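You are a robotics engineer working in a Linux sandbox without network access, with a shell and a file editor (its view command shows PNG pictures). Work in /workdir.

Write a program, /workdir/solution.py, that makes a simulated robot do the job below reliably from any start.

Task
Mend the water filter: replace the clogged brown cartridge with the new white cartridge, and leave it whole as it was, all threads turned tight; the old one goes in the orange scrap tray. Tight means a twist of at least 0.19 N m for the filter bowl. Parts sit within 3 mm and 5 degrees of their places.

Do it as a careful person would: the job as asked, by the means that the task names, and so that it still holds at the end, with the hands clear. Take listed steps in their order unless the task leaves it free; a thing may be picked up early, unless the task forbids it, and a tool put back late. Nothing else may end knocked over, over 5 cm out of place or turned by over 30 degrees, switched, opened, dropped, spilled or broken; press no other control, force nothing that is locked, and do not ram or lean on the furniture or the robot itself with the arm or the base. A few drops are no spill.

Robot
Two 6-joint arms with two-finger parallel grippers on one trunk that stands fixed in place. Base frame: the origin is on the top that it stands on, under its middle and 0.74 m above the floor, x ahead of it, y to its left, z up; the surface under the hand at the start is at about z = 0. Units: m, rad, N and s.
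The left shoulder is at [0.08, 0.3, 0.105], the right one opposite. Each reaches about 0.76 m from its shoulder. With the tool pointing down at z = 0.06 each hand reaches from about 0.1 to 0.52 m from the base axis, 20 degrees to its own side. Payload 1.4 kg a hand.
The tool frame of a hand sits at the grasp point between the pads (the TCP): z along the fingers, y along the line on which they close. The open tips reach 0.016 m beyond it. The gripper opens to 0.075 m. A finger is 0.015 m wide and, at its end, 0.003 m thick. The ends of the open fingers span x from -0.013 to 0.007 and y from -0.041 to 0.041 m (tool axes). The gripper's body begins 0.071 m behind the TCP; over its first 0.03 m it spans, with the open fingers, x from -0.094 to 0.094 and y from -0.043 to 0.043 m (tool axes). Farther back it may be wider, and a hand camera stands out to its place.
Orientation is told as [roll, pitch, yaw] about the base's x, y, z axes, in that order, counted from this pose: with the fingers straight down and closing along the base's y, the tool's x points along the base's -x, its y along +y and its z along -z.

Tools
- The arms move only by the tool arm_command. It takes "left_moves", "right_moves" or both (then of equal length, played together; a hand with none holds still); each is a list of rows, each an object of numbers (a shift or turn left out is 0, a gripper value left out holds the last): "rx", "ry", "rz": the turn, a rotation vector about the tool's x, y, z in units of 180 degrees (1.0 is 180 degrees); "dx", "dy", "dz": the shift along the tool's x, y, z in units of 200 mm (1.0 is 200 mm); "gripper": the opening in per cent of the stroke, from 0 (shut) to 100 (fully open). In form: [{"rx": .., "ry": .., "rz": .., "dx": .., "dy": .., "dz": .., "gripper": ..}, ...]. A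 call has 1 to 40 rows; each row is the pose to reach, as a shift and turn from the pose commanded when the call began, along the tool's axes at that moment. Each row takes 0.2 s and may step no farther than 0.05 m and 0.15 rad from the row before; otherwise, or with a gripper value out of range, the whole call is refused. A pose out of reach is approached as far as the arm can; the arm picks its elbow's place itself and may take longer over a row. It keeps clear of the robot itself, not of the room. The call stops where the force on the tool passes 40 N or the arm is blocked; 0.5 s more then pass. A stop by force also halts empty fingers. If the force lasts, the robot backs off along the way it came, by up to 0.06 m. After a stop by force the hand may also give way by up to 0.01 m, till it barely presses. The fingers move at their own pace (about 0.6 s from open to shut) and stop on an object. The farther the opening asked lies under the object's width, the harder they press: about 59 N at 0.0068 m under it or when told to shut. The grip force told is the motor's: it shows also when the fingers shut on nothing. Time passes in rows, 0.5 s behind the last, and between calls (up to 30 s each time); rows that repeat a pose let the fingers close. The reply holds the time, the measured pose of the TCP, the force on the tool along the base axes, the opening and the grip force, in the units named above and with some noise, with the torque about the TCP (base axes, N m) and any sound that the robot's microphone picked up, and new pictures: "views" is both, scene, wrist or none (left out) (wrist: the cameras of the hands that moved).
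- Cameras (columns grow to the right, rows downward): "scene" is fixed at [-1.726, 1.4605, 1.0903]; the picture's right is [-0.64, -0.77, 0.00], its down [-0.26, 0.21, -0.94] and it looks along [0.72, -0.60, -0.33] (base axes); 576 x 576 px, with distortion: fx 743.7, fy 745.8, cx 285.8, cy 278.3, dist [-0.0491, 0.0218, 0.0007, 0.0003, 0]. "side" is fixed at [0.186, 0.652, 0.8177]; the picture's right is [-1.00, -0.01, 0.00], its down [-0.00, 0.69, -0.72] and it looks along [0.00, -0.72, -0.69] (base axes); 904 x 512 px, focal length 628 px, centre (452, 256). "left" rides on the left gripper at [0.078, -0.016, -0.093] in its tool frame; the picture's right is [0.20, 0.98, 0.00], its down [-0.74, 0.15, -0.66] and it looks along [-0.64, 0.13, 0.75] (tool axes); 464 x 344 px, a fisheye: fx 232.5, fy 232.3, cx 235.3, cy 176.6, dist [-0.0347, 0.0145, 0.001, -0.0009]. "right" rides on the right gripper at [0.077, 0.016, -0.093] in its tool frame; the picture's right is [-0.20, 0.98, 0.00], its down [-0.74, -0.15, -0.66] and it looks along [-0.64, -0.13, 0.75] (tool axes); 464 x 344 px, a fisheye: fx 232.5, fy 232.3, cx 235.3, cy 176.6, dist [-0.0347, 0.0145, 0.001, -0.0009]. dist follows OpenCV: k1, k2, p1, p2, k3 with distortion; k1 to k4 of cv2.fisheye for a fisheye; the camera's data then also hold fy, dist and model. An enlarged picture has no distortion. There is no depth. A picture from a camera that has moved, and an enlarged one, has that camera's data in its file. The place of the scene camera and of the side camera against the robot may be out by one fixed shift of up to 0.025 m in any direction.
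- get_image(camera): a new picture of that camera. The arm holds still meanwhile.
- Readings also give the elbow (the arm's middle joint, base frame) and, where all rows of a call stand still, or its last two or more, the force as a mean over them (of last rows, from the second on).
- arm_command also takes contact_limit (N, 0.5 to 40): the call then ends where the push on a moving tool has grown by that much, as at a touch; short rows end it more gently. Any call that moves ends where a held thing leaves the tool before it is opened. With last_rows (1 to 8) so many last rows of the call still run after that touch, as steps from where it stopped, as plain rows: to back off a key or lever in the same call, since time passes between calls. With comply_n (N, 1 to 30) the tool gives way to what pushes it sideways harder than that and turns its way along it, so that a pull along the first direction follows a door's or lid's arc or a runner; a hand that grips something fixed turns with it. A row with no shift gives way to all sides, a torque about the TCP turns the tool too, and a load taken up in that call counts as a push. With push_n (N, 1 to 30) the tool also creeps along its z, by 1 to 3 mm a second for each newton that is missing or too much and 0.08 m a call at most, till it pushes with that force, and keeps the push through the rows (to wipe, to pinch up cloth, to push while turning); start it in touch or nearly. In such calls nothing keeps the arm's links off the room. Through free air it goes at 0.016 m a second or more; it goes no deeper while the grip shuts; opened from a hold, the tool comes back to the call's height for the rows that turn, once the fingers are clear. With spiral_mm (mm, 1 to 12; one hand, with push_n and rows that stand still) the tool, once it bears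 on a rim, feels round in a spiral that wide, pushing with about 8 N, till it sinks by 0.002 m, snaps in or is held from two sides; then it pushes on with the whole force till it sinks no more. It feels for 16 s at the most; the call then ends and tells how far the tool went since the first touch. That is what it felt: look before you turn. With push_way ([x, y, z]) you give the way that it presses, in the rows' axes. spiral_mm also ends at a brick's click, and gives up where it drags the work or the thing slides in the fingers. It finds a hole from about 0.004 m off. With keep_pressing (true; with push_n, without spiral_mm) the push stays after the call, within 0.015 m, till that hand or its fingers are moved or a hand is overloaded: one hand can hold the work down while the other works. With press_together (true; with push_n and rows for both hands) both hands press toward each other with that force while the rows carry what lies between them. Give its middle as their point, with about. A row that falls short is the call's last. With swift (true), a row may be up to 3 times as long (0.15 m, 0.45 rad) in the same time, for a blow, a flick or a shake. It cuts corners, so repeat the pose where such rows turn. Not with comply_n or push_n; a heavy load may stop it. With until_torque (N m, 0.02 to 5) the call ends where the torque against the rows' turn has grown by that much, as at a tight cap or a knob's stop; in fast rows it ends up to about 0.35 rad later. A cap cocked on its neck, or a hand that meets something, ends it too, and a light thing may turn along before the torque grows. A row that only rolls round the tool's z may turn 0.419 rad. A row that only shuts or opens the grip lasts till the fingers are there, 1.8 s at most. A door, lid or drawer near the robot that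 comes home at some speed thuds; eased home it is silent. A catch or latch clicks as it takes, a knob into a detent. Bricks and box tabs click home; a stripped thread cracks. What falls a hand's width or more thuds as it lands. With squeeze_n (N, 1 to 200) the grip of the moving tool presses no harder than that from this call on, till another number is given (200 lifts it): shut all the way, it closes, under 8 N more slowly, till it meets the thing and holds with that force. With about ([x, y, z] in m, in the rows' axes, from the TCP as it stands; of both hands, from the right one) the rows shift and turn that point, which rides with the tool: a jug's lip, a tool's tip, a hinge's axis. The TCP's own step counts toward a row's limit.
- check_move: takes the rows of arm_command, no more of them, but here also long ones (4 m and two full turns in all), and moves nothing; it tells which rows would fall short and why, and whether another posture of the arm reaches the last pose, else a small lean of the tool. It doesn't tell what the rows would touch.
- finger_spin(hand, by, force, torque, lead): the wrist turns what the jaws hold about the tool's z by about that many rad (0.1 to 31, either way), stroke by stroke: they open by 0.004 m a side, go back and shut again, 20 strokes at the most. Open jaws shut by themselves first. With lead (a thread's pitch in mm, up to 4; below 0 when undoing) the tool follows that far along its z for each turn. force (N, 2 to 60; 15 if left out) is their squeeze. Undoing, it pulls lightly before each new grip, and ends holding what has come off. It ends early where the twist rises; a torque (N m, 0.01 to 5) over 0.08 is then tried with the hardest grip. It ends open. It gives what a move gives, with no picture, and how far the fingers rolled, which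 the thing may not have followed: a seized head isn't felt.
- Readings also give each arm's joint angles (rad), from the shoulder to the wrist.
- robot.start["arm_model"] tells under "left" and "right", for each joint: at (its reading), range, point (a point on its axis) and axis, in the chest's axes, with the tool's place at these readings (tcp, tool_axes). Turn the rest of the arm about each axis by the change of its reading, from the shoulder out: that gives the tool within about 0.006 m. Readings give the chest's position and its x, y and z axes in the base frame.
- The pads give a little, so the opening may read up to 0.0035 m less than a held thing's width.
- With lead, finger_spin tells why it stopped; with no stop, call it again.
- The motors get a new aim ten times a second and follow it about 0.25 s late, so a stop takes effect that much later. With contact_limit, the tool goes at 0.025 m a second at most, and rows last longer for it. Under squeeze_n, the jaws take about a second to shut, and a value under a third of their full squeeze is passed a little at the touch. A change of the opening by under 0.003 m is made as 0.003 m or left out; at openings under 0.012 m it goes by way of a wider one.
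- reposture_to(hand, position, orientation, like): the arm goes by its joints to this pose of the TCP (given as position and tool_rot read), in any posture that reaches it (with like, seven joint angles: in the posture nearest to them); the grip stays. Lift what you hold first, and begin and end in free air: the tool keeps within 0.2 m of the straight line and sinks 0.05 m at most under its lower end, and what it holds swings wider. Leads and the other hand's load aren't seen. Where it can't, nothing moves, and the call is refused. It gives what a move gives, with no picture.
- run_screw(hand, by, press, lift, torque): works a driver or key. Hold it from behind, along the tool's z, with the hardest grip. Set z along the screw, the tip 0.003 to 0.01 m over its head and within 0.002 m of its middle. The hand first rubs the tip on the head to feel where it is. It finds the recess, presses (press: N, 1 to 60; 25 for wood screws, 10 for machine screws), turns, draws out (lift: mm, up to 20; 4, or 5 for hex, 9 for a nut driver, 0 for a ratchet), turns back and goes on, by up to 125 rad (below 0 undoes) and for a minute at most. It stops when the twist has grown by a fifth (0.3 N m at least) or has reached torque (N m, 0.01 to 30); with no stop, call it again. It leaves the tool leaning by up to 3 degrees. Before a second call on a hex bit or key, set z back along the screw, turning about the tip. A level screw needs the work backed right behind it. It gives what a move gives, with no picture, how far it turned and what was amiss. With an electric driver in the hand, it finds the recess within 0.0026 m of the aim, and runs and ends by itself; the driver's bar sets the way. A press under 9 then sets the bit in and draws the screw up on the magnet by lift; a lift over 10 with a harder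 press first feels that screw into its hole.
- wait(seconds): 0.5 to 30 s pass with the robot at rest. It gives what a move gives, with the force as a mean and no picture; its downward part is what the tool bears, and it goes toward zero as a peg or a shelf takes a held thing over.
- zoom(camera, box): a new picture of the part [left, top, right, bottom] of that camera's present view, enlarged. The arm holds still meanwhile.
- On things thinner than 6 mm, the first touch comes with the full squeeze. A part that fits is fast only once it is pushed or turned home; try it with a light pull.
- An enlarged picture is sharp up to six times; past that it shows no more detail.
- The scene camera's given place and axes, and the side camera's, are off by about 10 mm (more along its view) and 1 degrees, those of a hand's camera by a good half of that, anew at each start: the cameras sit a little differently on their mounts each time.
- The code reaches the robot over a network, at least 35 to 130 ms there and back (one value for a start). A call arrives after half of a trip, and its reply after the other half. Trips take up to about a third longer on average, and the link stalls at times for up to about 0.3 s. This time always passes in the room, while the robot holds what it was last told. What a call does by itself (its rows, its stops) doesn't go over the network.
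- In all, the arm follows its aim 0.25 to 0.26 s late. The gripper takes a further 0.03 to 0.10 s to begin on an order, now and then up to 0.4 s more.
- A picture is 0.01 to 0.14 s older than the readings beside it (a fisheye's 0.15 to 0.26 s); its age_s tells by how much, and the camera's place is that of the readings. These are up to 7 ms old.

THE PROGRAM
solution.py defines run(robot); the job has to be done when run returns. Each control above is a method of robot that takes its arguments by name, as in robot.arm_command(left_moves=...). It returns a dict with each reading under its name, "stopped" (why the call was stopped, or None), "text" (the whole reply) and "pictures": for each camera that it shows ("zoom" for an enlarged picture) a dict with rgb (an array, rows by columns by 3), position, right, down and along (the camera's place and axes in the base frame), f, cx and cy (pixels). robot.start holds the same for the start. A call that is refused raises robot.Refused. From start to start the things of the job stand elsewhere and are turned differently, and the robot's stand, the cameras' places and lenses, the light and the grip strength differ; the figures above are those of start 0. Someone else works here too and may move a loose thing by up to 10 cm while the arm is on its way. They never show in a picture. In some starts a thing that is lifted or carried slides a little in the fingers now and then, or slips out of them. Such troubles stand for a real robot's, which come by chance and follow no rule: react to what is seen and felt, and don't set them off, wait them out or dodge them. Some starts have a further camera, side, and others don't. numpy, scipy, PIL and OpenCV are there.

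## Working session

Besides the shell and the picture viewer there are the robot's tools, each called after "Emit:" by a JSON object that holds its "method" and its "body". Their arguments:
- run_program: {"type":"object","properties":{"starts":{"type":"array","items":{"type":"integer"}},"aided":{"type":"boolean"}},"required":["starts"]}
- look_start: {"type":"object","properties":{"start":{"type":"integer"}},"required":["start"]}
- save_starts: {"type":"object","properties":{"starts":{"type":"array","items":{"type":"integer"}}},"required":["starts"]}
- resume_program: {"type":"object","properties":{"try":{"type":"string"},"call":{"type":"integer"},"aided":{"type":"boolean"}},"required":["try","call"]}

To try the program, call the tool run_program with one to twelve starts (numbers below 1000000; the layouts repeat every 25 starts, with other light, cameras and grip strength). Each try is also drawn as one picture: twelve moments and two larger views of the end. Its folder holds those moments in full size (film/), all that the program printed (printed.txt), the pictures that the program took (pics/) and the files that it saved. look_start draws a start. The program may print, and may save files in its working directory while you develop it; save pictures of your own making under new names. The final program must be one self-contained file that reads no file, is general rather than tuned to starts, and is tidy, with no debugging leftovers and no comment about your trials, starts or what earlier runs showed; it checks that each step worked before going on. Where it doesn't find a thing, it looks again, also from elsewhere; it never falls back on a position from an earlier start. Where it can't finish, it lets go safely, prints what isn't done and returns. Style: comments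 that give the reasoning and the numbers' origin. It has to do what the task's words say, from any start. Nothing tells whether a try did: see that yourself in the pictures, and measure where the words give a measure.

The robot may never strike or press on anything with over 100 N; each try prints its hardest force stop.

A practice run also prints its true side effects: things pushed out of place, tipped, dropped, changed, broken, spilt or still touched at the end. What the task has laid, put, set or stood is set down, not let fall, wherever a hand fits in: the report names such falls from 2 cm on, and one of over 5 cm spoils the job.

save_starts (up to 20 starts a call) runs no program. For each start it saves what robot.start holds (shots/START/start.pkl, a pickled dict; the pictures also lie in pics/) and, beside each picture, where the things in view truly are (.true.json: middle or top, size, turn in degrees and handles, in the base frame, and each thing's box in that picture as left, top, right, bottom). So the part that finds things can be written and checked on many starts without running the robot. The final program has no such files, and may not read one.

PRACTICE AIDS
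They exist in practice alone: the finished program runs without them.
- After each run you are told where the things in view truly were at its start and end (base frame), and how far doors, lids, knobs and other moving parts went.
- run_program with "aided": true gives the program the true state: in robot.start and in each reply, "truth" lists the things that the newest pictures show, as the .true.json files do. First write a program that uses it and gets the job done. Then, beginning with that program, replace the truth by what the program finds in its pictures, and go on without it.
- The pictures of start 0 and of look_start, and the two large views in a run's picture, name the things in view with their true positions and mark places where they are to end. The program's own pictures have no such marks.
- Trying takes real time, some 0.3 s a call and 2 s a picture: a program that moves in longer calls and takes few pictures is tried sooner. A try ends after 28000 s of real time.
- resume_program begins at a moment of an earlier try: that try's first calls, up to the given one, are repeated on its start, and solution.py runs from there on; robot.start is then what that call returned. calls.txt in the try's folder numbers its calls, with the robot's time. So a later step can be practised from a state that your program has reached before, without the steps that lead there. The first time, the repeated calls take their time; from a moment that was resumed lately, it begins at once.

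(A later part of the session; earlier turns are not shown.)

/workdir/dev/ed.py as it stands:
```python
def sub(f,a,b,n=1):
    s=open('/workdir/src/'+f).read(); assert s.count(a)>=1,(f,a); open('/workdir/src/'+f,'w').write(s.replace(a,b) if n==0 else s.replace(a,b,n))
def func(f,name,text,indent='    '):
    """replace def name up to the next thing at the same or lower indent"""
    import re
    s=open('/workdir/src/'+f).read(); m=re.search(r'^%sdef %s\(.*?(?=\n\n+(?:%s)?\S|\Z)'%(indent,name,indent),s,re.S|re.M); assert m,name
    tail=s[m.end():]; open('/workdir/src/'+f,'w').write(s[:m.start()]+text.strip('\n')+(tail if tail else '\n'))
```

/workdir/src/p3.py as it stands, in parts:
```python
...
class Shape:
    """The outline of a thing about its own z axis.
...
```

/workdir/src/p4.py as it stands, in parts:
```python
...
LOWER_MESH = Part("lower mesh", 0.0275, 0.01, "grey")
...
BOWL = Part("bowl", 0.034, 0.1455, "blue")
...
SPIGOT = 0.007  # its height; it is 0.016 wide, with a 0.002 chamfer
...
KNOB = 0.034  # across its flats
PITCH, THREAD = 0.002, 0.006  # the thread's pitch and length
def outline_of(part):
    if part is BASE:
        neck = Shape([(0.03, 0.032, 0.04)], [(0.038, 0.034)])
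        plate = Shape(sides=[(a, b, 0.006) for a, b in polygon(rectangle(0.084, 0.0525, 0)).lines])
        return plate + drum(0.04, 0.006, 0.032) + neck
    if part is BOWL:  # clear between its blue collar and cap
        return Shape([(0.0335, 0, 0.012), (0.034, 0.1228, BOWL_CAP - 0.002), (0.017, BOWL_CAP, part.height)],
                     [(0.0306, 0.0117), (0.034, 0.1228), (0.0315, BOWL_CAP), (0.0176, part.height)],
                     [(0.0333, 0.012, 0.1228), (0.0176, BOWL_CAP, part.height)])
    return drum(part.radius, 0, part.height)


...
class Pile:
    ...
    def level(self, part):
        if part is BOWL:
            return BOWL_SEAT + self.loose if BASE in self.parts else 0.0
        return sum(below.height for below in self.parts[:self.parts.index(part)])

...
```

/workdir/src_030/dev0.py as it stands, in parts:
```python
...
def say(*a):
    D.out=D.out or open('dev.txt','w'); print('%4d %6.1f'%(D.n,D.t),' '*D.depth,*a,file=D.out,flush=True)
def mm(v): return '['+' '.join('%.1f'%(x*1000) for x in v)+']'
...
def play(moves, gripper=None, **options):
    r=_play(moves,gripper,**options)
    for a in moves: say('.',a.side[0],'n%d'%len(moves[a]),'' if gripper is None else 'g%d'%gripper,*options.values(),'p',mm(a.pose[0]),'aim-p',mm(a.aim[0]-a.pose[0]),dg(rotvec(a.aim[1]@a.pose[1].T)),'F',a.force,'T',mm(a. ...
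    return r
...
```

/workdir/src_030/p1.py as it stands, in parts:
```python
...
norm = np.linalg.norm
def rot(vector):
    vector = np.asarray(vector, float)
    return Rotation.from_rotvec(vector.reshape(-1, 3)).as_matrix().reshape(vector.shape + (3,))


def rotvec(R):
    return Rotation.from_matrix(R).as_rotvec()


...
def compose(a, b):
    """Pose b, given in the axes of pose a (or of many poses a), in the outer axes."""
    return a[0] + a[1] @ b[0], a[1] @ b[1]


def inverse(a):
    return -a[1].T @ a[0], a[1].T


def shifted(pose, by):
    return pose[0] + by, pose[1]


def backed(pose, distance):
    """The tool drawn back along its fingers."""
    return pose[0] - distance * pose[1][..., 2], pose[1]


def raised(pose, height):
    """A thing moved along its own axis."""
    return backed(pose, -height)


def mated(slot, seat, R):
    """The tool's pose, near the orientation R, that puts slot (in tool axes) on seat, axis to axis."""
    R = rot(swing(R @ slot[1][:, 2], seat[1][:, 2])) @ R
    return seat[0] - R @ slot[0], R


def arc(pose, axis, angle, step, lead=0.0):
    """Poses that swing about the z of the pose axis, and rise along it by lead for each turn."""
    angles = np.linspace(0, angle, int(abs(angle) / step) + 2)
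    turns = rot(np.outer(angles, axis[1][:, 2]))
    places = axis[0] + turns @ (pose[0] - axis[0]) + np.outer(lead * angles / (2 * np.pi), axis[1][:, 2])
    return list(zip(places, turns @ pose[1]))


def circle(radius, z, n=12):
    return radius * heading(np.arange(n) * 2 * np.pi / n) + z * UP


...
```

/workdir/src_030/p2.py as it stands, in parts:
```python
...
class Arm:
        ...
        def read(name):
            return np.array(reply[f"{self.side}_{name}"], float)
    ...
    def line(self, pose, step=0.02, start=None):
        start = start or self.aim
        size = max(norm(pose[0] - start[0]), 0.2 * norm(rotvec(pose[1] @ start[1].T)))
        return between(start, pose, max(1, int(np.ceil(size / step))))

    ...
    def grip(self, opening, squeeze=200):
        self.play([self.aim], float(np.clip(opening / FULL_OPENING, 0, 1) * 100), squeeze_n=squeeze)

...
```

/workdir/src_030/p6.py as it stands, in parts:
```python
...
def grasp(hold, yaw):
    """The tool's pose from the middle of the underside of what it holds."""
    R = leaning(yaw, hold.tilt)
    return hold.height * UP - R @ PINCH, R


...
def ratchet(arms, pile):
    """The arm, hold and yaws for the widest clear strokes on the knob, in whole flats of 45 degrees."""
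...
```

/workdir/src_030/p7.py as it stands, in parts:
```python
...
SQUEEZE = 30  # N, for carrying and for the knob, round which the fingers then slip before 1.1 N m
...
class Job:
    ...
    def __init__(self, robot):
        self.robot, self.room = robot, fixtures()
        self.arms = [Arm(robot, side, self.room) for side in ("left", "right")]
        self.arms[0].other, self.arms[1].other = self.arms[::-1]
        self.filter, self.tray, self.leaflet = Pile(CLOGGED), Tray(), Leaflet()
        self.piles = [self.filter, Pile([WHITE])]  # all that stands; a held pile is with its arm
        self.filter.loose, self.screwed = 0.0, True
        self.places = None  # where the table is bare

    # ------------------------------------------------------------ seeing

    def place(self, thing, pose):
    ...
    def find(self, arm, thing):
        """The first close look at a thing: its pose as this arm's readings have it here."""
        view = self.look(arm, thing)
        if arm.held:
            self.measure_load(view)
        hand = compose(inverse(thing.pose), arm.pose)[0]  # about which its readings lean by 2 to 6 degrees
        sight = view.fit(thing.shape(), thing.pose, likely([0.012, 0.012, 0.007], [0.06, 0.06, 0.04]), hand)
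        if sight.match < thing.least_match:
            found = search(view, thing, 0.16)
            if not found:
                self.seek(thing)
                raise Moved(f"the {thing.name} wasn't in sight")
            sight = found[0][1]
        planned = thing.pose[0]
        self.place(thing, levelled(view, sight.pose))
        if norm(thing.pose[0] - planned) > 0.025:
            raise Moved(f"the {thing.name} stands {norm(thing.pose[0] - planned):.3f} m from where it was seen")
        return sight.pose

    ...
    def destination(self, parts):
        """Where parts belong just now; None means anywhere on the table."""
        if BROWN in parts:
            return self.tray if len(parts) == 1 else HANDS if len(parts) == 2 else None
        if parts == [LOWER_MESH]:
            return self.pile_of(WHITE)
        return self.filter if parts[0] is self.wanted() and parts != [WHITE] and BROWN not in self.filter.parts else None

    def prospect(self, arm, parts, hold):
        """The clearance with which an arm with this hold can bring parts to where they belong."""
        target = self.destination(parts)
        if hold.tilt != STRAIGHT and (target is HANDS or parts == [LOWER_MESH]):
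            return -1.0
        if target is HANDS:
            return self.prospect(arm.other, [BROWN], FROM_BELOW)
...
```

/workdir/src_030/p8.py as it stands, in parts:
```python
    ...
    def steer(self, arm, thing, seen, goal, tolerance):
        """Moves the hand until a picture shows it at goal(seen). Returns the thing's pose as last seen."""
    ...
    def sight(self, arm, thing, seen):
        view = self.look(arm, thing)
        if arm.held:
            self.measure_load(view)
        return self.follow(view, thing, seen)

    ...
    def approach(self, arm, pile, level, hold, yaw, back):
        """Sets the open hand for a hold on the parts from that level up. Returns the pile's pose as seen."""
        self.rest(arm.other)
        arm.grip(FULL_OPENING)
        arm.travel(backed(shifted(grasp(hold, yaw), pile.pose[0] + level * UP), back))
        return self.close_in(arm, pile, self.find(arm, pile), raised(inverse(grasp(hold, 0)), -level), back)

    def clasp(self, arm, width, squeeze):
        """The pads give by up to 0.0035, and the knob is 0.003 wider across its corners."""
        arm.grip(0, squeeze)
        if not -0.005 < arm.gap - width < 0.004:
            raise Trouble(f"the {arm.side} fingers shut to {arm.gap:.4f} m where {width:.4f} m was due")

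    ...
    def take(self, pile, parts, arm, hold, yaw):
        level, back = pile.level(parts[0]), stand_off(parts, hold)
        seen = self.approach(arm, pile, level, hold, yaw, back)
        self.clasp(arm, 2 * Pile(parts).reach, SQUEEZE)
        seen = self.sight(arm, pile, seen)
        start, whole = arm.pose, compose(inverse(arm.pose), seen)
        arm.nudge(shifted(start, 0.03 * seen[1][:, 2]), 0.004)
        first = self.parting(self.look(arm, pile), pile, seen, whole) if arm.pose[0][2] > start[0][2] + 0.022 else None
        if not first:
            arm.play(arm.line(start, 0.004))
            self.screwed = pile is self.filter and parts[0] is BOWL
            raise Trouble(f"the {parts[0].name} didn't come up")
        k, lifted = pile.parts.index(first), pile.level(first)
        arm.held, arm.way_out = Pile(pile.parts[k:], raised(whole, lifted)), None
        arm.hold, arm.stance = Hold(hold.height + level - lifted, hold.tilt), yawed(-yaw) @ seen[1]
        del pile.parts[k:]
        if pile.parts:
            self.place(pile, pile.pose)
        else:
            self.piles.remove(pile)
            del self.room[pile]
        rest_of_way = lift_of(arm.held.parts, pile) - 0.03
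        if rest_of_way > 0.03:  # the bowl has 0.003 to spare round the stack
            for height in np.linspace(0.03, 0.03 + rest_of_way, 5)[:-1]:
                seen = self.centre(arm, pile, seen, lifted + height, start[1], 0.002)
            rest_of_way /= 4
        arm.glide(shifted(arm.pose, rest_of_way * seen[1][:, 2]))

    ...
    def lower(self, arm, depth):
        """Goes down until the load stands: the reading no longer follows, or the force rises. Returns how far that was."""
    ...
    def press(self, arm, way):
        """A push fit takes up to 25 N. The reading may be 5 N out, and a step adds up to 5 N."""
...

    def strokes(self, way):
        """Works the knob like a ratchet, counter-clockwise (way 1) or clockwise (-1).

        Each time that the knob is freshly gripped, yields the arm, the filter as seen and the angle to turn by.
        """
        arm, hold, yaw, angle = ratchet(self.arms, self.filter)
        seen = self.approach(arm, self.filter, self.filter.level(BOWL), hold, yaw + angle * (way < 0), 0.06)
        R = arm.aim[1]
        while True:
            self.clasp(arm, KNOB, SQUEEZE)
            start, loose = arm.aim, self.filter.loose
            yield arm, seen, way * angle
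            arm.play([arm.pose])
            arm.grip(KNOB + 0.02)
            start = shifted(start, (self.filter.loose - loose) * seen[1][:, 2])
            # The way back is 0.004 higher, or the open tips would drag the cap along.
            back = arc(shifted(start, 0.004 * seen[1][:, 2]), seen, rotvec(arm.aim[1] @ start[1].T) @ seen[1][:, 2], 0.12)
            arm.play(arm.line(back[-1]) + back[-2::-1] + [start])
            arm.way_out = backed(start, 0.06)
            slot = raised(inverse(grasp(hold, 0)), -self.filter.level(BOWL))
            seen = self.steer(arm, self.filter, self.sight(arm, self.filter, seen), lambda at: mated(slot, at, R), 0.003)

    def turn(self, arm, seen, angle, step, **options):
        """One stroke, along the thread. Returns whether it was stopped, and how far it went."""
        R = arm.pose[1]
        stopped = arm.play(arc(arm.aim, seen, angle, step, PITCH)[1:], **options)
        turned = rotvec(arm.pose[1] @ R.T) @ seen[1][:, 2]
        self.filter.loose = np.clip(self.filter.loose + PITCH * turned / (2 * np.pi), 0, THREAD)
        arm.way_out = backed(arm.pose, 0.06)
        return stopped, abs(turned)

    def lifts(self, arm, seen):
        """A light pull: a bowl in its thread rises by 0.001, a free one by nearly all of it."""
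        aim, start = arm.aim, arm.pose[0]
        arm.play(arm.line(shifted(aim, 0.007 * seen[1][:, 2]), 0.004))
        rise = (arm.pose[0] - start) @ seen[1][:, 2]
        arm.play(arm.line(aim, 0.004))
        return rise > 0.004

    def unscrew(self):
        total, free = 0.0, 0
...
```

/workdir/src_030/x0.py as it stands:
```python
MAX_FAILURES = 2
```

```bash
cd /workdir && python3 - <<'E'
exec(open('dev/ed.py').read())
sub('p4.py','''neck = Shape([(0.03, 0.032, 0.04)], [(0.038, 0.034)])''','''neck = Shape([(0.029, 0.032, 0.04)], [(0.0293, 0.04)])''')
sub('p1.py','''def circle(radius, z, n=12):''','''def bent(poses, by):
    """The same path, shifted little by little until it ends that much aside."""
    return [shifted(pose, by * share) for pose, share in zip(poses, np.linspace(0, 1, len(poses)))]


def circle(radius, z, n=12):''')
func('p1.py','arc','''def arc(pose, axis, angle, step):
    """Poses that swing about the z of the pose axis."""
    turns = rot(np.outer(np.linspace(0, angle, int(abs(angle) / step) + 2), axis[1][:, 2]))
    return list(zip(axis[0] + turns @ (pose[0] - axis[0]), turns @ pose[1]))
''',indent='')
sub('p7.py','''        self.places = None  # where the table is bare
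''','''        self.places = None  # where the table is bare
        self.leeway = 0.025  # how far a thing may stand from where a plan has it
        self.drift = np.zeros(3)  # how far the readings stray from the true arc in a stroke on the knob
''')
sub('p7.py','''        if norm(thing.pose[0] - planned) > 0.025:
''','''        if norm(thing.pose[0] - planned) > self.leeway:
            self.leeway += 0.007  # the two arms may disagree for good, by up to 0.05
''')
sub('p8.py','''            arm.play(arm.line(start, 0.004))
            self.screwed =''','''            self.lower(arm, arm.pose[0][2] - start[0][2])
            self.screwed =''')
sub('p8.py','''            if parts == [LOWER_MESH]:
                self.press(arm, -seen[1][:, 2])
            seen = self.sight(arm, target, seen)
            offset = compose(inverse(raised(seen, level)), compose(arm.pose, arm.held.pose))[0]
            say('OFFSET', mm(offset))
            if parts == [LOWER_MESH]:
                break
            if offset[2] < SPIGOT / 2 and norm(offset[:2]) < 0.003:
                break
''','''            if parts == [LOWER_MESH]:  # it hides its cartridge, so the depth has to tell; the next lift tries the fit
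                self.press(arm, -seen[1][:, 2])
            else:
                seen = self.sight(arm, target, seen)
            offset = compose(inverse(raised(seen, level)), compose(arm.pose, arm.held.pose))[0]
            say('OFFSET', mm(offset))
            if offset[2] < SPIGOT / 2 and (parts == [LOWER_MESH] or norm(offset[:2]) < 0.003):
                break
''')
func('p8.py','strokes','''    def strokes(self, way):
        """Works the knob like a ratchet, counter-clockwise (way 1) or clockwise (-1).

        Each time that the knob is freshly gripped, yields the arm, the filter as seen and the angle to turn by.
        """
        arm, hold, yaw, angle = ratchet(self.arms, self.filter)
        seen = self.approach(arm, self.filter, self.filter.level(BOWL), hold, yaw + angle * (way < 0), 0.06)
        R, self.drift = arm.aim[1], np.zeros(3)
        while True:
            self.clasp(arm, KNOB, SQUEEZE)
            start, loose = arm.aim, self.filter.loose
            yield arm, seen, way * angle
            arm.play([arm.pose])
            arm.grip(KNOB + 0.02)
            axis = seen[1][:, 2]
            start = shifted(start, (self.filter.loose - loose) * axis)
            back = arc(arm.aim, seen, rotvec(start[1] @ arm.aim[1].T) @ axis, 0.12)
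            # The way back is 0.004 higher, or the open tips would drag the cap along.
            arm.play([shifted(pose, 0.004 * axis) for pose in bent(back, start[0] - back[-1][0])] + [start])
            arm.way_out = backed(start, 0.06)
            slot = raised(inverse(grasp(hold, 0)), -self.filter.level(BOWL))
            seen = self.steer(arm, self.filter, self.sight(arm, self.filter, seen), lambda at: mated(slot, at, R), 0.003)
''')
func('p8.py','turn','''    def turn(self, arm, seen, angle, step, **options):
        """One stroke, along the thread. Returns whether it was stopped, and how far it went.

        Where the knob pulls the hand off its arc, the next stroke allows for that: a strained thread binds.
        """
        R, strain, axis = arm.pose[1], arm.pose[0] - arm.aim[0], seen[1][:, 2]
        poses = bent(arc(arm.aim, seen, angle, step), PITCH * angle / (2 * np.pi) * axis + self.drift)
        stopped = arm.play(poses[1:], **options)
        if not stopped:
            self.drift = (self.drift + 0.7 * (arm.pose[0] - arm.aim[0] - strain)).clip(-0.008, 0.008)
        turned = rotvec(arm.pose[1] @ R.T) @ axis
        self.filter.loose = np.clip(self.filter.loose + PITCH * turned / (2 * np.pi), 0, THREAD)
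        arm.way_out = backed(arm.pose, 0.06)
        return stopped, abs(turned)
''')
func('p8.py','lifts','''    def lifts(self, arm, seen):
        """A light pull: a bowl in its thread rises by under 0.002, a free one by nearly all of it."""
        arm.play([arm.pose])
        aim, start = arm.aim, arm.pose[0]
        arm.play(arm.line(shifted(arm.pose, 0.007 * seen[1][:, 2]), 0.004))
        rise = (arm.pose[0] - start) @ seen[1][:, 2]
        arm.play(arm.line(aim, 0.004))
        return rise > 0.0035
''')
E
grep -n "arc(" src/p*.py; sed -i "s/MAX_FAILURES = 2/MAX_FAILURES = 3/" src/x0.py; sh dev/all.sh 2>&1 | tail -8; ./d.sh x0.py
```

```text
src/p1.py:104:def arc(pose, axis, angle, step):
src/p8.py:250:            back = arc(arm.aim, seen, rotvec(start[1] @ arm.aim[1].T) @ axis, 0.12)
src/p8.py:263:        poses = bent(arc(arm.aim, seen, angle, step), PITCH * angle / (2 * np.pi) * axis + self.drift)
src/p8.py:297:            arm.play(arc(arm.aim, seen, -2 * DEG, 1)[-1:] * 3)
17 OK 516 235 21 l bowl t30; (0.27,0.28); l resin t30; (0.43,0.28); r white t0; (0.15,0.14); l brown t10; r white t10; l resin t30; l bowl t30; r tight -90
18 OK 504 235 35 l bowl t30; (0.24,0.42); l resin t30; (0.41,0.47); r white t10; (0.13,-0.14); l brown t10; r white t10; l resin t30; l bowl t30; l tight -90
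19 OK 589 312 39 r bowl t60; (0.35,-0.28); r resin t42; (0.32,-0.45); r white t0; (0.49,-0.37); l brown t10; (0.15,0.05); r lower t10; r white t36; r resin t42; r bowl t52; r tight -45
20 OK 487 274 10 r bowl t60; (0.46,-0.12); r resin t42; (0.41,-0.31); l brown t10; l white t10; r resin t42; r bowl t52; r tight -45
21 OK 469 229 10 r bowl t37; (0.38,-0.12); r resin t30; (0.41,-0.28); l white t36; (0.21,0.42); l brown t10; l white t10; r resin t30; r bowl t37; r tight -90
22 OK 496 278 13 r bowl t60; (0.38,-0.17); r resin t42; (0.38,-0.34); l brown t10; l white t10; r resin t42; r bowl t52; r tight -45
23 OK 459 219 9 r bowl t37; (0.46,-0.20); r resin t30; (0.29,-0.40); l brown t10; r white t25; r resin t30; r bowl t37; r tight -90
24 OK 444 218 7 r bowl t37; (0.41,-0.12); r resin t30; (0.38,-0.31); l brown t10; l white t10; r resin t30; r bowl t37; r tight -90
```

Emit:
{"method": "run_program", "body": {"starts": [41,28,54,55,65,67,68,70,71,73,74,77], "aided": true}}

```text
start 41: the program ran to its end; ended at 419 s after 252 calls; force stops 0; side effects: none; picture: runs/031_start41/film.png
truly, at the start (base frame, m): white cartridge middle [0.06, -0.147, 0.016], turned -34.0 degrees; mesh screen middle [0.165, -0.07, 0.076], turned -90.0 degrees; resin cartridge middle [0.165, -0.07, 0.093], turned -90.0 degrees; mesh screen middle [0.165, -0.07, 0.111], turned -90.0 degrees; carbon cartridge middle [0.165, -0.07, 0.128], turned -90.0 degrees; top strainer middle [0.165, -0.07, 0.146], turned -90.0 degrees; filter bowl middle [0.165, -0.07, 0.107], turned -90.0 degrees; clogged brown cartridge middle [0.165, -0.07, 0.058], turned -90.0 degrees; orange scrap tray top [0.204, -0.241, 0.004], turned -71.0 degrees; orange scrap tray middle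 [0.204, -0.241, 0.014], turned -71.0 degrees; filter leaflet middle [0.452, -0.164, 0.133], turned -102.0 degrees
truly, at the end (base frame, m): white cartridge middle [0.06, -0.147, 0.016], turned -34.0 degrees; mesh screen middle [0.166, -0.07, 0.076], turned -61.0 degrees; resin cartridge middle [0.166, -0.071, 0.093], turned -61.0 degrees; mesh screen middle [0.166, -0.071, 0.111], turned -61.0 degrees; carbon cartridge middle [0.166, -0.071, 0.128], turned -60.0 degrees; top strainer middle [0.166, -0.071, 0.146], turned -60.0 degrees; filter bowl middle [0.165, -0.07, 0.113], turned -9.0 degrees; clogged brown cartridge middle [0.166, -0.07, 0.058], turned -61.0 degrees; orange scrap tray top [0.204, -0.241, 0.004], turned -71.0 degrees; orange scrap tray middle [0.204, -0.241, 0.014], turned -71.0 degrees; filter leaflet middle [0.452, -0.164, 0.133], turned -102.0 degrees
Trying again: the right hand was stopped: out of reach.
Planning anew: the filter stands 0.030 m from where it was seen.
Planning anew: the filter stands 0.043 m from where it was seen.
Planning anew: the filter stands 0.043 m from where it was seen.
Trying again: the right hand was stopped: out of reach.
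Trying again: the right hand was stopped: out of reach.
Not done, since the right hand was stopped: out of reach: the brown cartridge isn't in the tray; the filter lacks the white cartridge.
The left hand isn't clear yet: the right hand was stopped: out of reach.
The right hand isn't clear yet: the right hand was stopped: out of reach.
The left hand isn't clear yet: the right hand was stopped: out of reach.
The right hand isn't clear yet: the right hand was stopped: out of reach.
The left hand isn't clear yet: the right hand was stopped: out of reach.
The right hand isn't clear yet: the right hand was stopped: out of reach.

start 28: the program ran to its end; ended at 1058 s after 919 calls; force stops 0; side effects: none; picture: runs/031_start28/film.png
truly, at the start (base frame, m): white cartridge middle [0.021, 0.09, 0.016], turned 175.0 degrees; mesh screen middle [0.165, 0.23, 0.076], turned -90.0 degrees; resin cartridge middle [0.165, 0.229, 0.093], turned -91.0 degrees; mesh screen middle [0.166, 0.229, 0.111], turned -91.0 degrees; carbon cartridge middle [0.166, 0.228, 0.128], turned -94.0 degrees; top strainer middle [0.166, 0.229, 0.146], turned -93.0 degrees; filter bowl middle [0.165, 0.23, 0.107], turned -87.0 degrees; clogged brown cartridge middle [0.165, 0.23, 0.058], turned -90.0 degrees; filter leaflet middle [0.417, 0.342, 0.133], turned -70.0 degrees; orange scrap tray middle [0.219, -0.097, 0.014], turned -112.0 degrees
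truly, at the end (base frame, m): white cartridge middle [0.165, 0.229, 0.058], turned -64.0 degrees; mesh screen middle [0.165, 0.229, 0.076], turned -88.0 degrees; resin cartridge middle [0.166, 0.229, 0.093], turned -86.0 degrees; mesh screen middle [0.166, 0.229, 0.111], turned -86.0 degrees; carbon cartridge middle [0.167, 0.228, 0.128], turned -91.0 degrees; top strainer middle [0.167, 0.229, 0.146], turned -90.0 degrees; filter bowl middle [0.165, 0.23, 0.107], turned -68.0 degrees; clogged brown cartridge middle [0.219, -0.096, 0.02], turned 135.0 degrees; orange scrap tray top [0.219, -0.097, 0.004], turned -112.0 degrees; filter leaflet middle [0.417, 0.342, 0.133], turned -70.0 degrees
Trying again: the left hand was stopped: out of reach.
Done: the filter is whole and tight, and the brown cartridge is in the tray.

start 54: the program ran to its end; ended at 836 s after 610 calls; force stops 0; side effects: none; picture: runs/031_start54/film.png
truly, at the start (base frame, m): white cartridge middle [0.139, -0.047, 0.016], turned 175.0 degrees; mesh screen middle [0.165, 0.13, 0.076], turned -90.0 degrees; resin cartridge middle [0.165, 0.13, 0.093], turned -90.0 degrees; mesh screen middle [0.165, 0.13, 0.111], turned -90.0 degrees; carbon cartridge middle [0.165, 0.13, 0.128], turned -90.0 degrees; top strainer middle [0.165, 0.13, 0.146], turned -90.0 degrees; filter bowl middle [0.165, 0.13, 0.107], turned -90.0 degrees; clogged brown cartridge middle [0.165, 0.13, 0.058], turned -90.0 degrees; orange scrap tray top [0.274, -0.156, 0.004], turned -119.0 degrees; filter leaflet middle [0.489, 0.22, 0.133], turned -89.0 degrees; orange scrap tray middle [0.274, -0.156, 0.014], turned -119.0 degrees
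truly, at the end (base frame, m): white cartridge middle [0.165, 0.129, 0.058], turned -144.0 degrees; mesh screen middle [0.166, 0.13, 0.076], turned -58.0 degrees; resin cartridge middle [0.166, 0.129, 0.093], turned -22.0 degrees; mesh screen middle [0.167, 0.129, 0.111], turned -24.0 degrees; carbon cartridge middle [0.167, 0.13, 0.128], turned -42.0 degrees; top strainer middle [0.167, 0.129, 0.146], turned -46.0 degrees; filter bowl middle [0.165, 0.13, 0.107], turned -59.0 degrees; clogged brown cartridge middle [0.275, -0.155, 0.02], turned 65.0 degrees; orange scrap tray top [0.274, -0.156, 0.004], turned -119.0 degrees; filter leaflet middle [0.489, 0.22, 0.133], turned -89.0 degrees; orange scrap tray middle [0.274, -0.156, 0.014], turned -119.0 degrees
Done: the filter is whole and tight, and the brown cartridge is in the tray.

start 55: the program ran to its end; ended at 878 s after 682 calls; force stops 0; side effects: none; picture: runs/031_start55/film.png
truly, at the start (base frame, m): white cartridge middle [0.018, 0.125, 0.016], turned -115.0 degrees; mesh screen middle [0.165, 0.13, 0.076], turned -90.0 degrees; resin cartridge middle [0.165, 0.13, 0.093], turned -90.0 degrees; mesh screen middle [0.165, 0.13, 0.111], turned -90.0 degrees; carbon cartridge middle [0.165, 0.13, 0.128], turned -90.0 degrees; top strainer middle [0.165, 0.13, 0.146], turned -90.0 degrees; filter bowl middle [0.165, 0.13, 0.107], turned -90.0 degrees; clogged brown cartridge middle [0.165, 0.13, 0.058], turned -90.0 degrees; orange scrap tray top [0.17, -0.08, 0.004], turned -75.0 degrees; filter leaflet middle [0.409, 0.033, 0.133], turned -101.0 degrees; orange scrap tray middle [0.17, -0.08, 0.014], turned -75.0 degrees
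truly, at the end (base frame, m): 
Done: the filter is whole and tight, and the brown cartridge is in the tray.

start 65: the program ran to its end; ended at 863 s after 665 calls; force stops 1, the hardest at 40 N; side effects: none; picture: runs/031_start65/film.png
truly, at the start (base frame, m): white cartridge middle [0.022, 0.156, 0.016], turned 152.0 degrees; mesh screen middle [0.165, 0.13, 0.076], turned -90.0 degrees; resin cartridge middle [0.165, 0.13, 0.093], turned -90.0 degrees; mesh screen middle [0.165, 0.13, 0.111], turned -90.0 degrees; carbon cartridge middle [0.165, 0.13, 0.128], turned -90.0 degrees; top strainer middle [0.165, 0.13, 0.146], turned -90.0 degrees; filter bowl middle [0.165, 0.13, 0.107], turned -90.0 degrees; clogged brown cartridge middle [0.165, 0.13, 0.058], turned -90.0 degrees; filter leaflet middle [0.417, 0.25, 0.133], turned -97.0 degrees; orange scrap tray middle [0.173, -0.121, 0.014], turned 160.0 degrees
truly, at the end (base frame, m): white cartridge middle [0.165, 0.13, 0.058], turned -62.0 degrees; mesh screen middle [0.165, 0.13, 0.076], turned 120.0 degrees; resin cartridge middle [0.165, 0.13, 0.093], turned -71.0 degrees; mesh screen middle [0.165, 0.13, 0.111], turned -71.0 degrees; carbon cartridge middle [0.165, 0.13, 0.128], turned -70.0 degrees; top strainer middle [0.165, 0.13, 0.146], turned -70.0 degrees; filter bowl middle [0.165, 0.13, 0.107], turned 85.0 degrees; clogged brown cartridge middle [0.175, -0.12, 0.02], turned 54.0 degrees; filter leaflet middle [0.417, 0.25, 0.133], turned -97.0 degrees
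Done: the filter is whole and tight, and the brown cartridge is in the tray.

start 67: the program ran to its end; ended at 938 s after 674 calls; force stops 0; side effects: wf resin on the floor; wf screen1 on the floor; wf carbon on the floor; wf strainer on the floor; picture: runs/031_start67/film.png
truly, at the start (base frame, m): white cartridge middle [0.018, -0.152, 0.016], turned 46.0 degrees; mesh screen middle [0.165, -0.07, 0.076], turned -90.0 degrees; resin cartridge middle [0.165, -0.07, 0.093], turned -90.0 degrees; mesh screen middle [0.165, -0.07, 0.111], turned -90.0 degrees; carbon cartridge middle [0.165, -0.07, 0.128], turned -90.0 degrees; top strainer middle [0.165, -0.07, 0.146], turned -90.0 degrees; filter bowl middle [0.165, -0.07, 0.107], turned -90.0 degrees; clogged brown cartridge middle [0.165, -0.07, 0.058], turned -90.0 degrees; orange scrap tray top [0.287, -0.374, 0.004], turned -82.0 degrees; orange scrap tray middle [0.287, -0.374, 0.014], turned -82.0 degrees; filter leaflet middle [0.4, -0.07, 0.133], turned -86.0 degrees
truly, at the end (base frame, m): white cartridge middle [0.165, -0.069, 0.058], turned -162.0 degrees; mesh screen middle [0.165, -0.069, 0.076], turned -68.0 degrees; resin cartridge middle [0.617, 1.258, -0.714], turned 22.0 degrees; mesh screen middle [0.623, 1.242, -0.713], turned 22.0 degrees; carbon cartridge middle [0.161, 0.878, -0.714], turned 87.0 degrees; top strainer middle [0.178, 0.883, -0.713], turned 87.0 degrees; filter bowl middle [0.262, 0.275, 0.073], turned 30.0 degrees; clogged brown cartridge middle [0.288, -0.376, 0.02], turned -23.0 degrees; orange scrap tray top [0.287, -0.374, 0.004], turned -82.0 degrees; orange scrap tray middle [0.287, -0.374, 0.014], turned -82.0 degrees
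Planning anew: the scrap tray stands 0.026 m from where it was seen.
Trying again: the place meant for the upper mesh isn't bare table.
Trying again: the place meant for the upper mesh isn't bare table.
Trying again: the upper mesh is nowhere to be seen.
Not done, since the resin cartridge is nowhere to be seen: the filter lacks the resin cartridge, upper mesh, carbon cartridge, strainer, bowl.

start 68: the program ran to its end; ended at 917 s after 632 calls; force stops 0; side effects: none; picture: runs/031_start68/film.png
truly, at the start (base frame, m): white cartridge middle [0.0, -0.151, 0.016], turned 143.0 degrees; mesh screen middle [0.165, 0.03, 0.076], turned -90.0 degrees; resin cartridge middle [0.165, 0.03, 0.093], turned -90.0 degrees; mesh screen middle [0.165, 0.03, 0.111], turned -90.0 degrees; carbon cartridge middle [0.165, 0.03, 0.128], turned -90.0 degrees; top strainer middle [0.165, 0.03, 0.146], turned -90.0 degrees; filter bowl middle [0.165, 0.03, 0.107], turned -90.0 degrees; clogged brown cartridge middle [0.165, 0.03, 0.058], turned -90.0 degrees; orange scrap tray top [0.259, -0.26, 0.004], turned -57.0 degrees; orange scrap tray middle [0.259, -0.26, 0.014], turned -57.0 degrees; filter leaflet middle [0.425, 0.117, 0.133], turned -76.0 degrees
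truly, at the end (base frame, m): white cartridge middle [0.164, 0.03, 0.058], turned -174.0 degrees; mesh screen middle [0.164, 0.03, 0.076], turned -84.0 degrees; resin cartridge middle [0.163, 0.03, 0.094], turned -150.0 degrees; mesh screen middle [0.163, 0.03, 0.111], turned -150.0 degrees; carbon cartridge middle [0.164, 0.03, 0.129], turned -150.0 degrees; top strainer middle [0.163, 0.031, 0.147], turned -150.0 degrees; filter bowl middle [0.165, 0.03, 0.107], turned 31.0 degrees; clogged brown cartridge middle [0.261, -0.263, 0.02], turned 30.0 degrees; orange scrap tray top [0.259, -0.26, 0.004], turned -57.0 degrees; orange scrap tray middle [0.259, -0.26, 0.014], turned -57.0 degrees; filter leaflet middle [0.425, 0.117, 0.133], turned -76.0 degrees
Done: the filter is whole and tight, and the brown cartridge is in the tray.

start 70: the program ran to its end; ended at 1009 s after 875 calls; force stops 0; side effects: none; picture: runs/031_start70/film.png
truly, at the start (base frame, m): white cartridge middle [0.07, 0.098, 0.016], turned -46.0 degrees; mesh screen middle [0.165, 0.23, 0.076], turned -90.0 degrees; resin cartridge middle [0.165, 0.229, 0.093], turned -91.0 degrees; mesh screen middle [0.166, 0.229, 0.111], turned -91.0 degrees; carbon cartridge middle [0.166, 0.228, 0.128], turned -94.0 degrees; top strainer middle [0.166, 0.229, 0.146], turned -93.0 degrees; filter bowl middle [0.165, 0.23, 0.107], turned -87.0 degrees; clogged brown cartridge middle [0.165, 0.23, 0.058], turned -90.0 degrees; orange scrap tray top [0.224, -0.088, 0.004], turned -78.0 degrees; filter leaflet middle [0.409, 0.329, 0.133], turned -88.0 degrees; orange scrap tray middle [0.224, -0.088, 0.014], turned -78.0 degrees
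truly, at the end (base frame, m): white cartridge middle [0.165, 0.229, 0.058], turned 87.0 degrees; mesh screen middle [0.164, 0.23, 0.076], turned -93.0 degrees; resin cartridge middle [0.164, 0.231, 0.093], turned -96.0 degrees; mesh screen middle [0.164, 0.23, 0.111], turned -96.0 degrees; carbon cartridge middle [0.164, 0.229, 0.128], turned -97.0 degrees; top strainer middle [0.164, 0.23, 0.146], turned -96.0 degrees; filter bowl middle [0.165, 0.23, 0.107], turned -56.0 degrees; clogged brown cartridge middle [0.227, -0.083, 0.02], turned 150.0 degrees; orange scrap tray top [0.224, -0.088, 0.004], turned -78.0 degrees; filter leaflet middle [0.409, 0.329, 0.133], turned -88.0 degrees
Done: the filter is whole and tight, and the brown cartridge is in the tray.

start 71: the program ran to its end; ended at 943 s after 768 calls; force stops 0; side effects: none; picture: runs/031_start71/film.png
truly, at the start (base frame, m): white cartridge middle [0.003, 0.109, 0.016], turned 177.0 degrees; mesh screen middle [0.165, 0.13, 0.076], turned -90.0 degrees; resin cartridge middle [0.165, 0.13, 0.093], turned -90.0 degrees; mesh screen middle [0.165, 0.13, 0.111], turned -90.0 degrees; carbon cartridge middle [0.165, 0.13, 0.128], turned -90.0 degrees; top strainer middle [0.165, 0.13, 0.146], turned -90.0 degrees; filter bowl middle [0.165, 0.13, 0.107], turned -90.0 degrees; clogged brown cartridge middle [0.165, 0.13, 0.058], turned -90.0 degrees; orange scrap tray top [0.17, -0.137, 0.004], turned -108.0 degrees; filter leaflet middle [0.44, 0.24, 0.133], turned -90.0 degrees; orange scrap tray middle [0.17, -0.137, 0.014], turned -108.0 degrees
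truly, at the end (base frame, m): white cartridge middle [0.165, 0.129, 0.058], turned 127.0 degrees; mesh screen middle [0.165, 0.13, 0.076], turned -110.0 degrees; resin cartridge middle [0.165, 0.13, 0.093], turned -93.0 degrees; mesh screen middle [0.165, 0.13, 0.111], turned -93.0 degrees; carbon cartridge middle [0.166, 0.13, 0.128], turned -93.0 degrees; top strainer middle [0.166, 0.13, 0.146], turned -93.0 degrees; filter bowl middle [0.165, 0.13, 0.107], turned 12.0 degrees; clogged brown cartridge middle [0.171, -0.136, 0.02], turned 104.0 degrees; orange scrap tray top [0.17, -0.137, 0.004], turned -108.0 degrees; filter leaflet middle [0.44, 0.24, 0.133], turned -90.0 degrees
Planning anew: the white cartridge stands 0.033 m from where it was seen.
Done: the filter is whole and tight, and the brown cartridge is in the tray.

start 73: the program ran to its end; ended at 866 s after 631 calls; force stops 0; side effects: none; picture: runs/031_start73/film.png
truly, at the start (base frame, m): white cartridge middle [0.093, -0.054, 0.016], turned -71.0 degrees; mesh screen middle [0.165, 0.13, 0.076], turned -90.0 degrees; resin cartridge middle [0.165, 0.13, 0.093], turned -90.0 degrees; mesh screen middle [0.165, 0.13, 0.111], turned -90.0 degrees; carbon cartridge middle [0.165, 0.13, 0.128], turned -90.0 degrees; top strainer middle [0.165, 0.13, 0.146], turned -90.0 degrees; filter bowl middle [0.165, 0.13, 0.107], turned -90.0 degrees; clogged brown cartridge middle [0.165, 0.13, 0.058], turned -90.0 degrees; orange scrap tray top [0.278, -0.145, 0.004], turned -125.0 degrees; filter leaflet middle [0.454, 0.199, 0.133], turned -107.0 degrees; orange scrap tray middle [0.278, -0.145, 0.014], turned -125.0 degrees
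truly, at the end (base frame, m): 
Done: the filter is whole and tight, and the brown cartridge is in the tray.

start 74: the program ran to its end; ended at 1108 s after 879 calls; force stops 1, the hardest at 47 N; side effects: none; picture: runs/031_start74/film.png
truly, at the start (base frame, m): white cartridge middle [0.188, -0.045, 0.016], turned 95.0 degrees; mesh screen middle [0.165, 0.13, 0.076], turned -90.0 degrees; resin cartridge middle [0.165, 0.13, 0.093], turned -90.0 degrees; mesh screen middle [0.165, 0.13, 0.111], turned -90.0 degrees; carbon cartridge middle [0.165, 0.13, 0.128], turned -90.0 degrees; top strainer middle [0.165, 0.13, 0.146], turned -90.0 degrees; filter bowl middle [0.165, 0.13, 0.107], turned -90.0 degrees; clogged brown cartridge middle [0.165, 0.13, 0.058], turned -90.0 degrees; orange scrap tray top [0.208, -0.185, 0.004], turned -93.0 degrees; filter leaflet middle [0.482, 0.259, 0.133], turned -85.0 degrees; orange scrap tray middle [0.208, -0.185, 0.014], turned -93.0 degrees
truly, at the end (base frame, m): 
Planning anew: the white cartridge stands 0.032 m from where it was seen.
Trying again: the resin cartridge didn't come up.
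Trying again: the right hand was stopped: stopped in row 3 (right hand): the force on the tool passed its limit at 47 N (the readings are from after the stop); the commanded pose is now the measured one.
Planning anew: the filter was lost from sight.
Planning anew: the filter was lost from sight.
Planning anew: the filter was lost from sight.
Planning anew: the filter was lost from sight.
Planning anew: the filter wasn't in sight.
Planning anew: the filter wasn't in sight.
Planning anew: the filter wasn't in sight.
Planning anew: the filter wasn't in sight.
Trying again: the left arm was stopped on its way: stopped in row 1 (right hand): the held thing left the tool; the commanded pose is now the measured one.
Trying again: the bowl is nowhere to be seen.
Not done, since the bowl is nowhere to be seen: the filter lacks the bowl.

start 77: the program ran to its end; ended at 818 s after 587 calls; force stops 0; side effects: none; picture: runs/031_start77/film.png
truly, at the start (base frame, m): white cartridge middle [0.351, -0.107, 0.016], turned -36.0 degrees; mesh screen middle [0.4, -0.279, 0.076], turned 135.0 degrees; resin cartridge middle [0.4, -0.279, 0.093], turned 135.0 degrees; mesh screen middle [0.4, -0.279, 0.111], turned 135.0 degrees; carbon cartridge middle [0.4, -0.279, 0.128], turned 135.0 degrees; top strainer middle [0.4, -0.279, 0.146], turned 135.0 degrees; filter bowl middle [0.4, -0.279, 0.107], turned 135.0 degrees; clogged brown cartridge middle [0.4, -0.279, 0.058], turned 135.0 degrees; orange scrap tray top [0.161, -0.018, 0.004], turned 130.0 degrees; filter leaflet middle [0.307, -0.521, 0.133], turned 154.0 degrees; orange scrap tray middle [0.161, -0.018, 0.014], turned 130.0 degrees
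truly, at the end (base frame, m): 
Done: the filter is whole and tight, and the brown cartridge is in the tray.
```

```bash
cd /workdir; grep -n "TROUBLE\|> \|< \|NOTE" runs/031_start67/dev.txt | grep -v "lifts\|recover\|centre\|close_in" | cut -c1-170 | head -70
```

```text
1:   0    0.0  > survey
20:  41   86.8  > unscrew
145: 140  262.5   > withdraw right
151: 143  266.7  > take filter bow left h0.075/t30 -1.2932
187: 169  295.4   > parting  filter  
192: 169  295.4   < parting bowl
230: 182  306.3  > set_aside left
236: 186  313.0   > lower left 0.0600
250: 199  323.5   < lower 0.0297
251: 199  323.5   > withdraw left
259: 203  329.8  > take filter res+upp+car+str left h0.016/t30 -1.2997
285: 221  348.5   > parting  filter  
295: 221  348.5   < parting resin cartridge
299: 222  350.3  > set_aside left
305: 226  360.8   > lower left 0.0600
321: 241  372.9   < lower 0.0325
322: 241  372.9   > withdraw left
330: 245  378.6  > take white cartridge whi right h0.012/t0 3.0702
351: 261  400.6   > parting  white cartridge  
355: 261  400.6   < parting white cartridge
359: 262  402.0  > set_aside right
365: 266  419.5   > lower right 0.0600
378: 278  429.2   < lower 0.0260
379: 278  429.2   > withdraw right
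387: 282  433.1  > take filter bro+low left h0.033/t10 -1.3061
417: 304  463.4   > parting  filter  
423: 304  463.4   < parting brown cartridge
427: 305  465.1  > pull_apart left
481: 334  495.9  > scrap right -1.6647
488: 339  509.2   ! TROUBLE the scrap tray stands 0.026 m from where it was seen
491: 339  509.2  > scrap right -0.6638
507: 346  515.7   > lower right 0.0300
514: 352  520.8   < lower 0.0111
515: 352  520.8   > withdraw right 0.0660
521: 355  524.8  > stack left white cartridge -0.7278
546: 367  540.6   > press left 
560: 379  550.9   > withdraw left
568: 383  555.4  > take white cartridge whi+low right h0.033/t10 1.3403
610: 413  587.1   > parting  white cartridge  
615: 413  587.1   < parting white cartridge
619: 414  588.6  > stack right filter 1.1477
643: 423  597.8   > withdraw right
651: 427  601.7  > take resin cartridge res+upp+car+str left h0.016/t30 -0.4668
672: 443  621.5   > parting  resin cartridge  
680: 443  621.5   < parting upper mesh
684: 444  623.5  > set_aside left
690: 448  629.9   > lower left 0.0600
695: 452  633.1   < lower 0.0061
697: 453  634.5   ! TROUBLE the place meant for the upper mesh isn't bare table
700: 453  634.5  > set_aside left
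706: 457  641.3   > lower left 0.0600
711: 461  644.6   < lower 0.0040
713: 462  646.0   ! TROUBLE the place meant for the upper mesh isn't bare table
716: 462  646.0  > set_aside left
722: 466  654.7   > lower left 0.0600
747: 491  674.9    NOTE None ['heard: thud, thud']
752: 494  677.4   < lower 0.0560
753: 494  677.4   > withdraw left
755: 496  679.2    NOTE None ['heard: thud']
760: 498  682.2   > seek upper mesh
791: 584  807.5    ! TROUBLE the upper mesh is nowhere to be seen
792: 584  807.5   ! TROUBLE the upper mesh is nowhere to be seen
795: 584  807.5  > take resin cartridge res left h0.012/t25 -0.4730
800: 588  812.7   > seek resin cartridge
831: 674  937.7    ! TROUBLE the resin cartridge is nowhere to be seen
832: 674  937.7   ! TROUBLE the resin cartridge is nowhere to be seen
```

```bash
cd /workdir && grep -n "TROUBLE\|> \|< \|NOTE" runs/031_start74/dev.txt | grep -v "lifts\|recover\|centre\|close_in" | cut -c1-170 | tail -52; grep -n "TROUBLE\|> \|NOTE\|CHECK" runs/031_start41/dev.txt | grep -v "lifts\|recover" | cut -c1-230 | head -40
```

```text
658: 441  540.5   ! TROUBLE the resin cartridge didn't come up
660: 441  540.5   > withdraw right
665: 444  544.7  > take resin cartridge res+upp+car+str right h0.016/t30 -0.7210
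695: 474  566.0   > parting  resin cartridge  
702: 474  566.0   < parting resin cartridge
706: 475  567.5  > stack right filter 1.3221
754: 498  588.4   > withdraw right
761: 502  593.2  > take bowl bow right h0.070/t37 0.5050
781: 522  610.1   > parting  bowl  
785: 522  610.1   < parting bowl
789: 523  611.4  > stack right filter 1.3251
849: 551  634.8    NOTE stopped in row 3 (right hand): the force on the tool passed its limit at 47 N (the readings are from after the stop); the commanded pose is now th
851: 551  634.8    ! TROUBLE the right hand was stopped: stopped in row 3 (right hand): the force on the tool passed its limit at 47 N (the readings are from after the st
852: 551  634.8   ! TROUBLE the right hand was stopped: stopped in row 3 (right hand): the force on the tool passed its limit at 47 N (the readings are from after the sto
856: 552  638.7  > stack right filter 1.1642
867: 557  642.3    ! TROUBLE the filter was lost from sight
868: 557  642.3   ! TROUBLE the filter was lost from sight
872: 558  643.8  > stack right filter 1.7987
883: 563  648.6    ! TROUBLE the filter was lost from sight
884: 563  648.6   ! TROUBLE the filter was lost from sight
888: 564  650.5  > stack right filter 1.8307
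913: 575  657.2    ! TROUBLE the filter was lost from sight
914: 575  657.2   ! TROUBLE the filter was lost from sight
918: 576  658.9  > stack right filter 1.8326
943: 587  665.6    ! TROUBLE the filter was lost from sight
944: 587  665.6   ! TROUBLE the filter was lost from sight
948: 588  667.5  > stack right filter 1.8316
953: 591  668.5   > seek filter
962: 613  705.5   ! TROUBLE the filter wasn't in sight
965: 613  705.5  > stack right filter 1.8269
970: 616  713.5   > seek filter
979: 638  750.9   ! TROUBLE the filter wasn't in sight
982: 638  750.9  > stack right filter 1.8252
987: 641  759.2   > seek filter
996: 663  796.6   ! TROUBLE the filter wasn't in sight
999: 663  796.6  > stack right filter 1.8326
1004: 666  804.8   > seek filter
1013: 688  842.1   ! TROUBLE the filter wasn't in sight
1016: 688  842.1  > stack right filter 1.6655
1021: 691  850.6   > seek filter
1022: 693  858.2    NOTE None ['heard: thud']
1024: 695  859.4    NOTE stopped in row 1 (right hand): the held thing left the tool; the commanded pose is now the measured one ['stopped in row 1 (right hand): the held
1026: 695  859.4    ! TROUBLE the left arm was stopped on its way: stopped in row 1 (right hand): the held thing left the tool; the commanded pose is now the measured one
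1027: 695  859.4   ! TROUBLE the left arm was stopped on its way: stopped in row 1 (right hand): the held thing left the tool; the commanded pose is now the measured one
1030: 695  859.4  > take bowl bow right h0.065/t45 -0.5102
1034: 699  863.4   > seek bowl
1066: 787  983.5    ! TROUBLE the bowl is nowhere to be seen
1067: 787  983.5   ! TROUBLE the bowl is nowhere to be seen
1070: 787  983.5  > take bowl bow right h0.065/t45 -0.5102
1074: 791  987.6   > seek bowl
1106: 879 1108.4    ! TROUBLE the bowl is nowhere to be seen
1107: 879 1108.4   ! TROUBLE the bowl is nowhere to be seen
1:   0    0.0  > survey
36:  87  164.8  > unscrew
42:  91  177.9   > close_in right filter   0.0600
43:  92  179.6    NOTE None ['right hand out of reach, approached as far as the arm can: row 3 (row 3: joint 4 at its end (1 is at the shoulder); short by 0.008 m and 0.017 rad)']
45:  92  179.6    ! TROUBLE the right hand was stopped: out of reach
46:  92  179.6   ! TROUBLE the right hand was stopped: out of reach
49:  92  179.6  > unscrew
55:  98  193.4   ! TROUBLE the filter stands 0.030 m from where it was seen
58:  98  193.4  > unscrew
65: 104  206.6   ! TROUBLE the filter stands 0.043 m from where it was seen
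68: 104  206.6  > unscrew
75: 110  219.8   ! TROUBLE the filter stands 0.043 m from where it was seen
78: 110  219.8  > unscrew
85: 116  233.1   > close_in right filter   0.0600
226: 225  396.1   > withdraw right
229: 228  399.6    NOTE None ['right hand out of reach, approached as far as the arm can: row 5 (row 5: joint 4 at its end (1 is at the shoulder); short by 0.005 m and 0.0 rad)']
231: 228  399.6    ! TROUBLE the right hand was stopped: out of reach
232: 228  399.6   ! TROUBLE the right hand was stopped: out of reach
234: 228  399.6   > withdraw right
237: 231  402.0    NOTE None ['right hand out of reach, approached as far as the arm can: row 1 (row 1: joint 4 at its end (1 is at the shoulder); short by 0.006 m and 0.0 rad)']
239: 231  402.0    ! TROUBLE the right hand was stopped: out of reach
240: 231  402.0   ! TROUBLE the right hand was stopped: out of reach
242: 231  402.0   > withdraw right
245: 234  404.4    NOTE None ['right hand out of reach, approached as far as the arm can: row 1 (row 1: joint 4 at its end (1 is at the shoulder); short by 0.007 m and 0.0 rad)']
247: 234  404.4    ! TROUBLE the right hand was stopped: out of reach
248: 234  404.4   ! TROUBLE the right hand was stopped: out of reach
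250: 234  404.4   > withdraw right
253: 237  406.8    NOTE None ['right hand out of reach, approached as far as the arm can: row 1 (row 1: joint 4 at its end (1 is at the shoulder); short by 0.006 m and 0.0 rad)']
255: 237  406.8    ! TROUBLE the right hand was stopped: out of reach
256: 237  406.8   ! TROUBLE the right hand was stopped: out of reach
258: 237  406.8   > withdraw right
261: 240  409.3    NOTE None ['right hand out of reach, approached as far as the arm can: row 1 (row 1: joint 4 at its end (1 is at the shoulder); short by 0.006 m and 0.0 rad)']
263: 240  409.3    ! TROUBLE the right hand was stopped: out of reach
264: 240  409.3   ! TROUBLE the right hand was stopped: out of reach
266: 240  409.3   > withdraw right
269: 243  411.7    NOTE None ['right hand out of reach, approached as far as the arm can: row 1 (row 1: joint 4 at its end (1 is at the shoulder); short by 0.006 m and 0.0 rad)']
271: 243  411.7    ! TROUBLE the right hand was stopped: out of reach
272: 243  411.7   ! TROUBLE the right hand was stopped: out of reach
274: 243  411.7   > withdraw right
277: 246  414.1    NOTE None ['right hand out of reach, approached as far as the arm can: row 1 (row 1: joint 4 at its end (1 is at the shoulder); short by 0.006 m and 0.0 rad)']
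```

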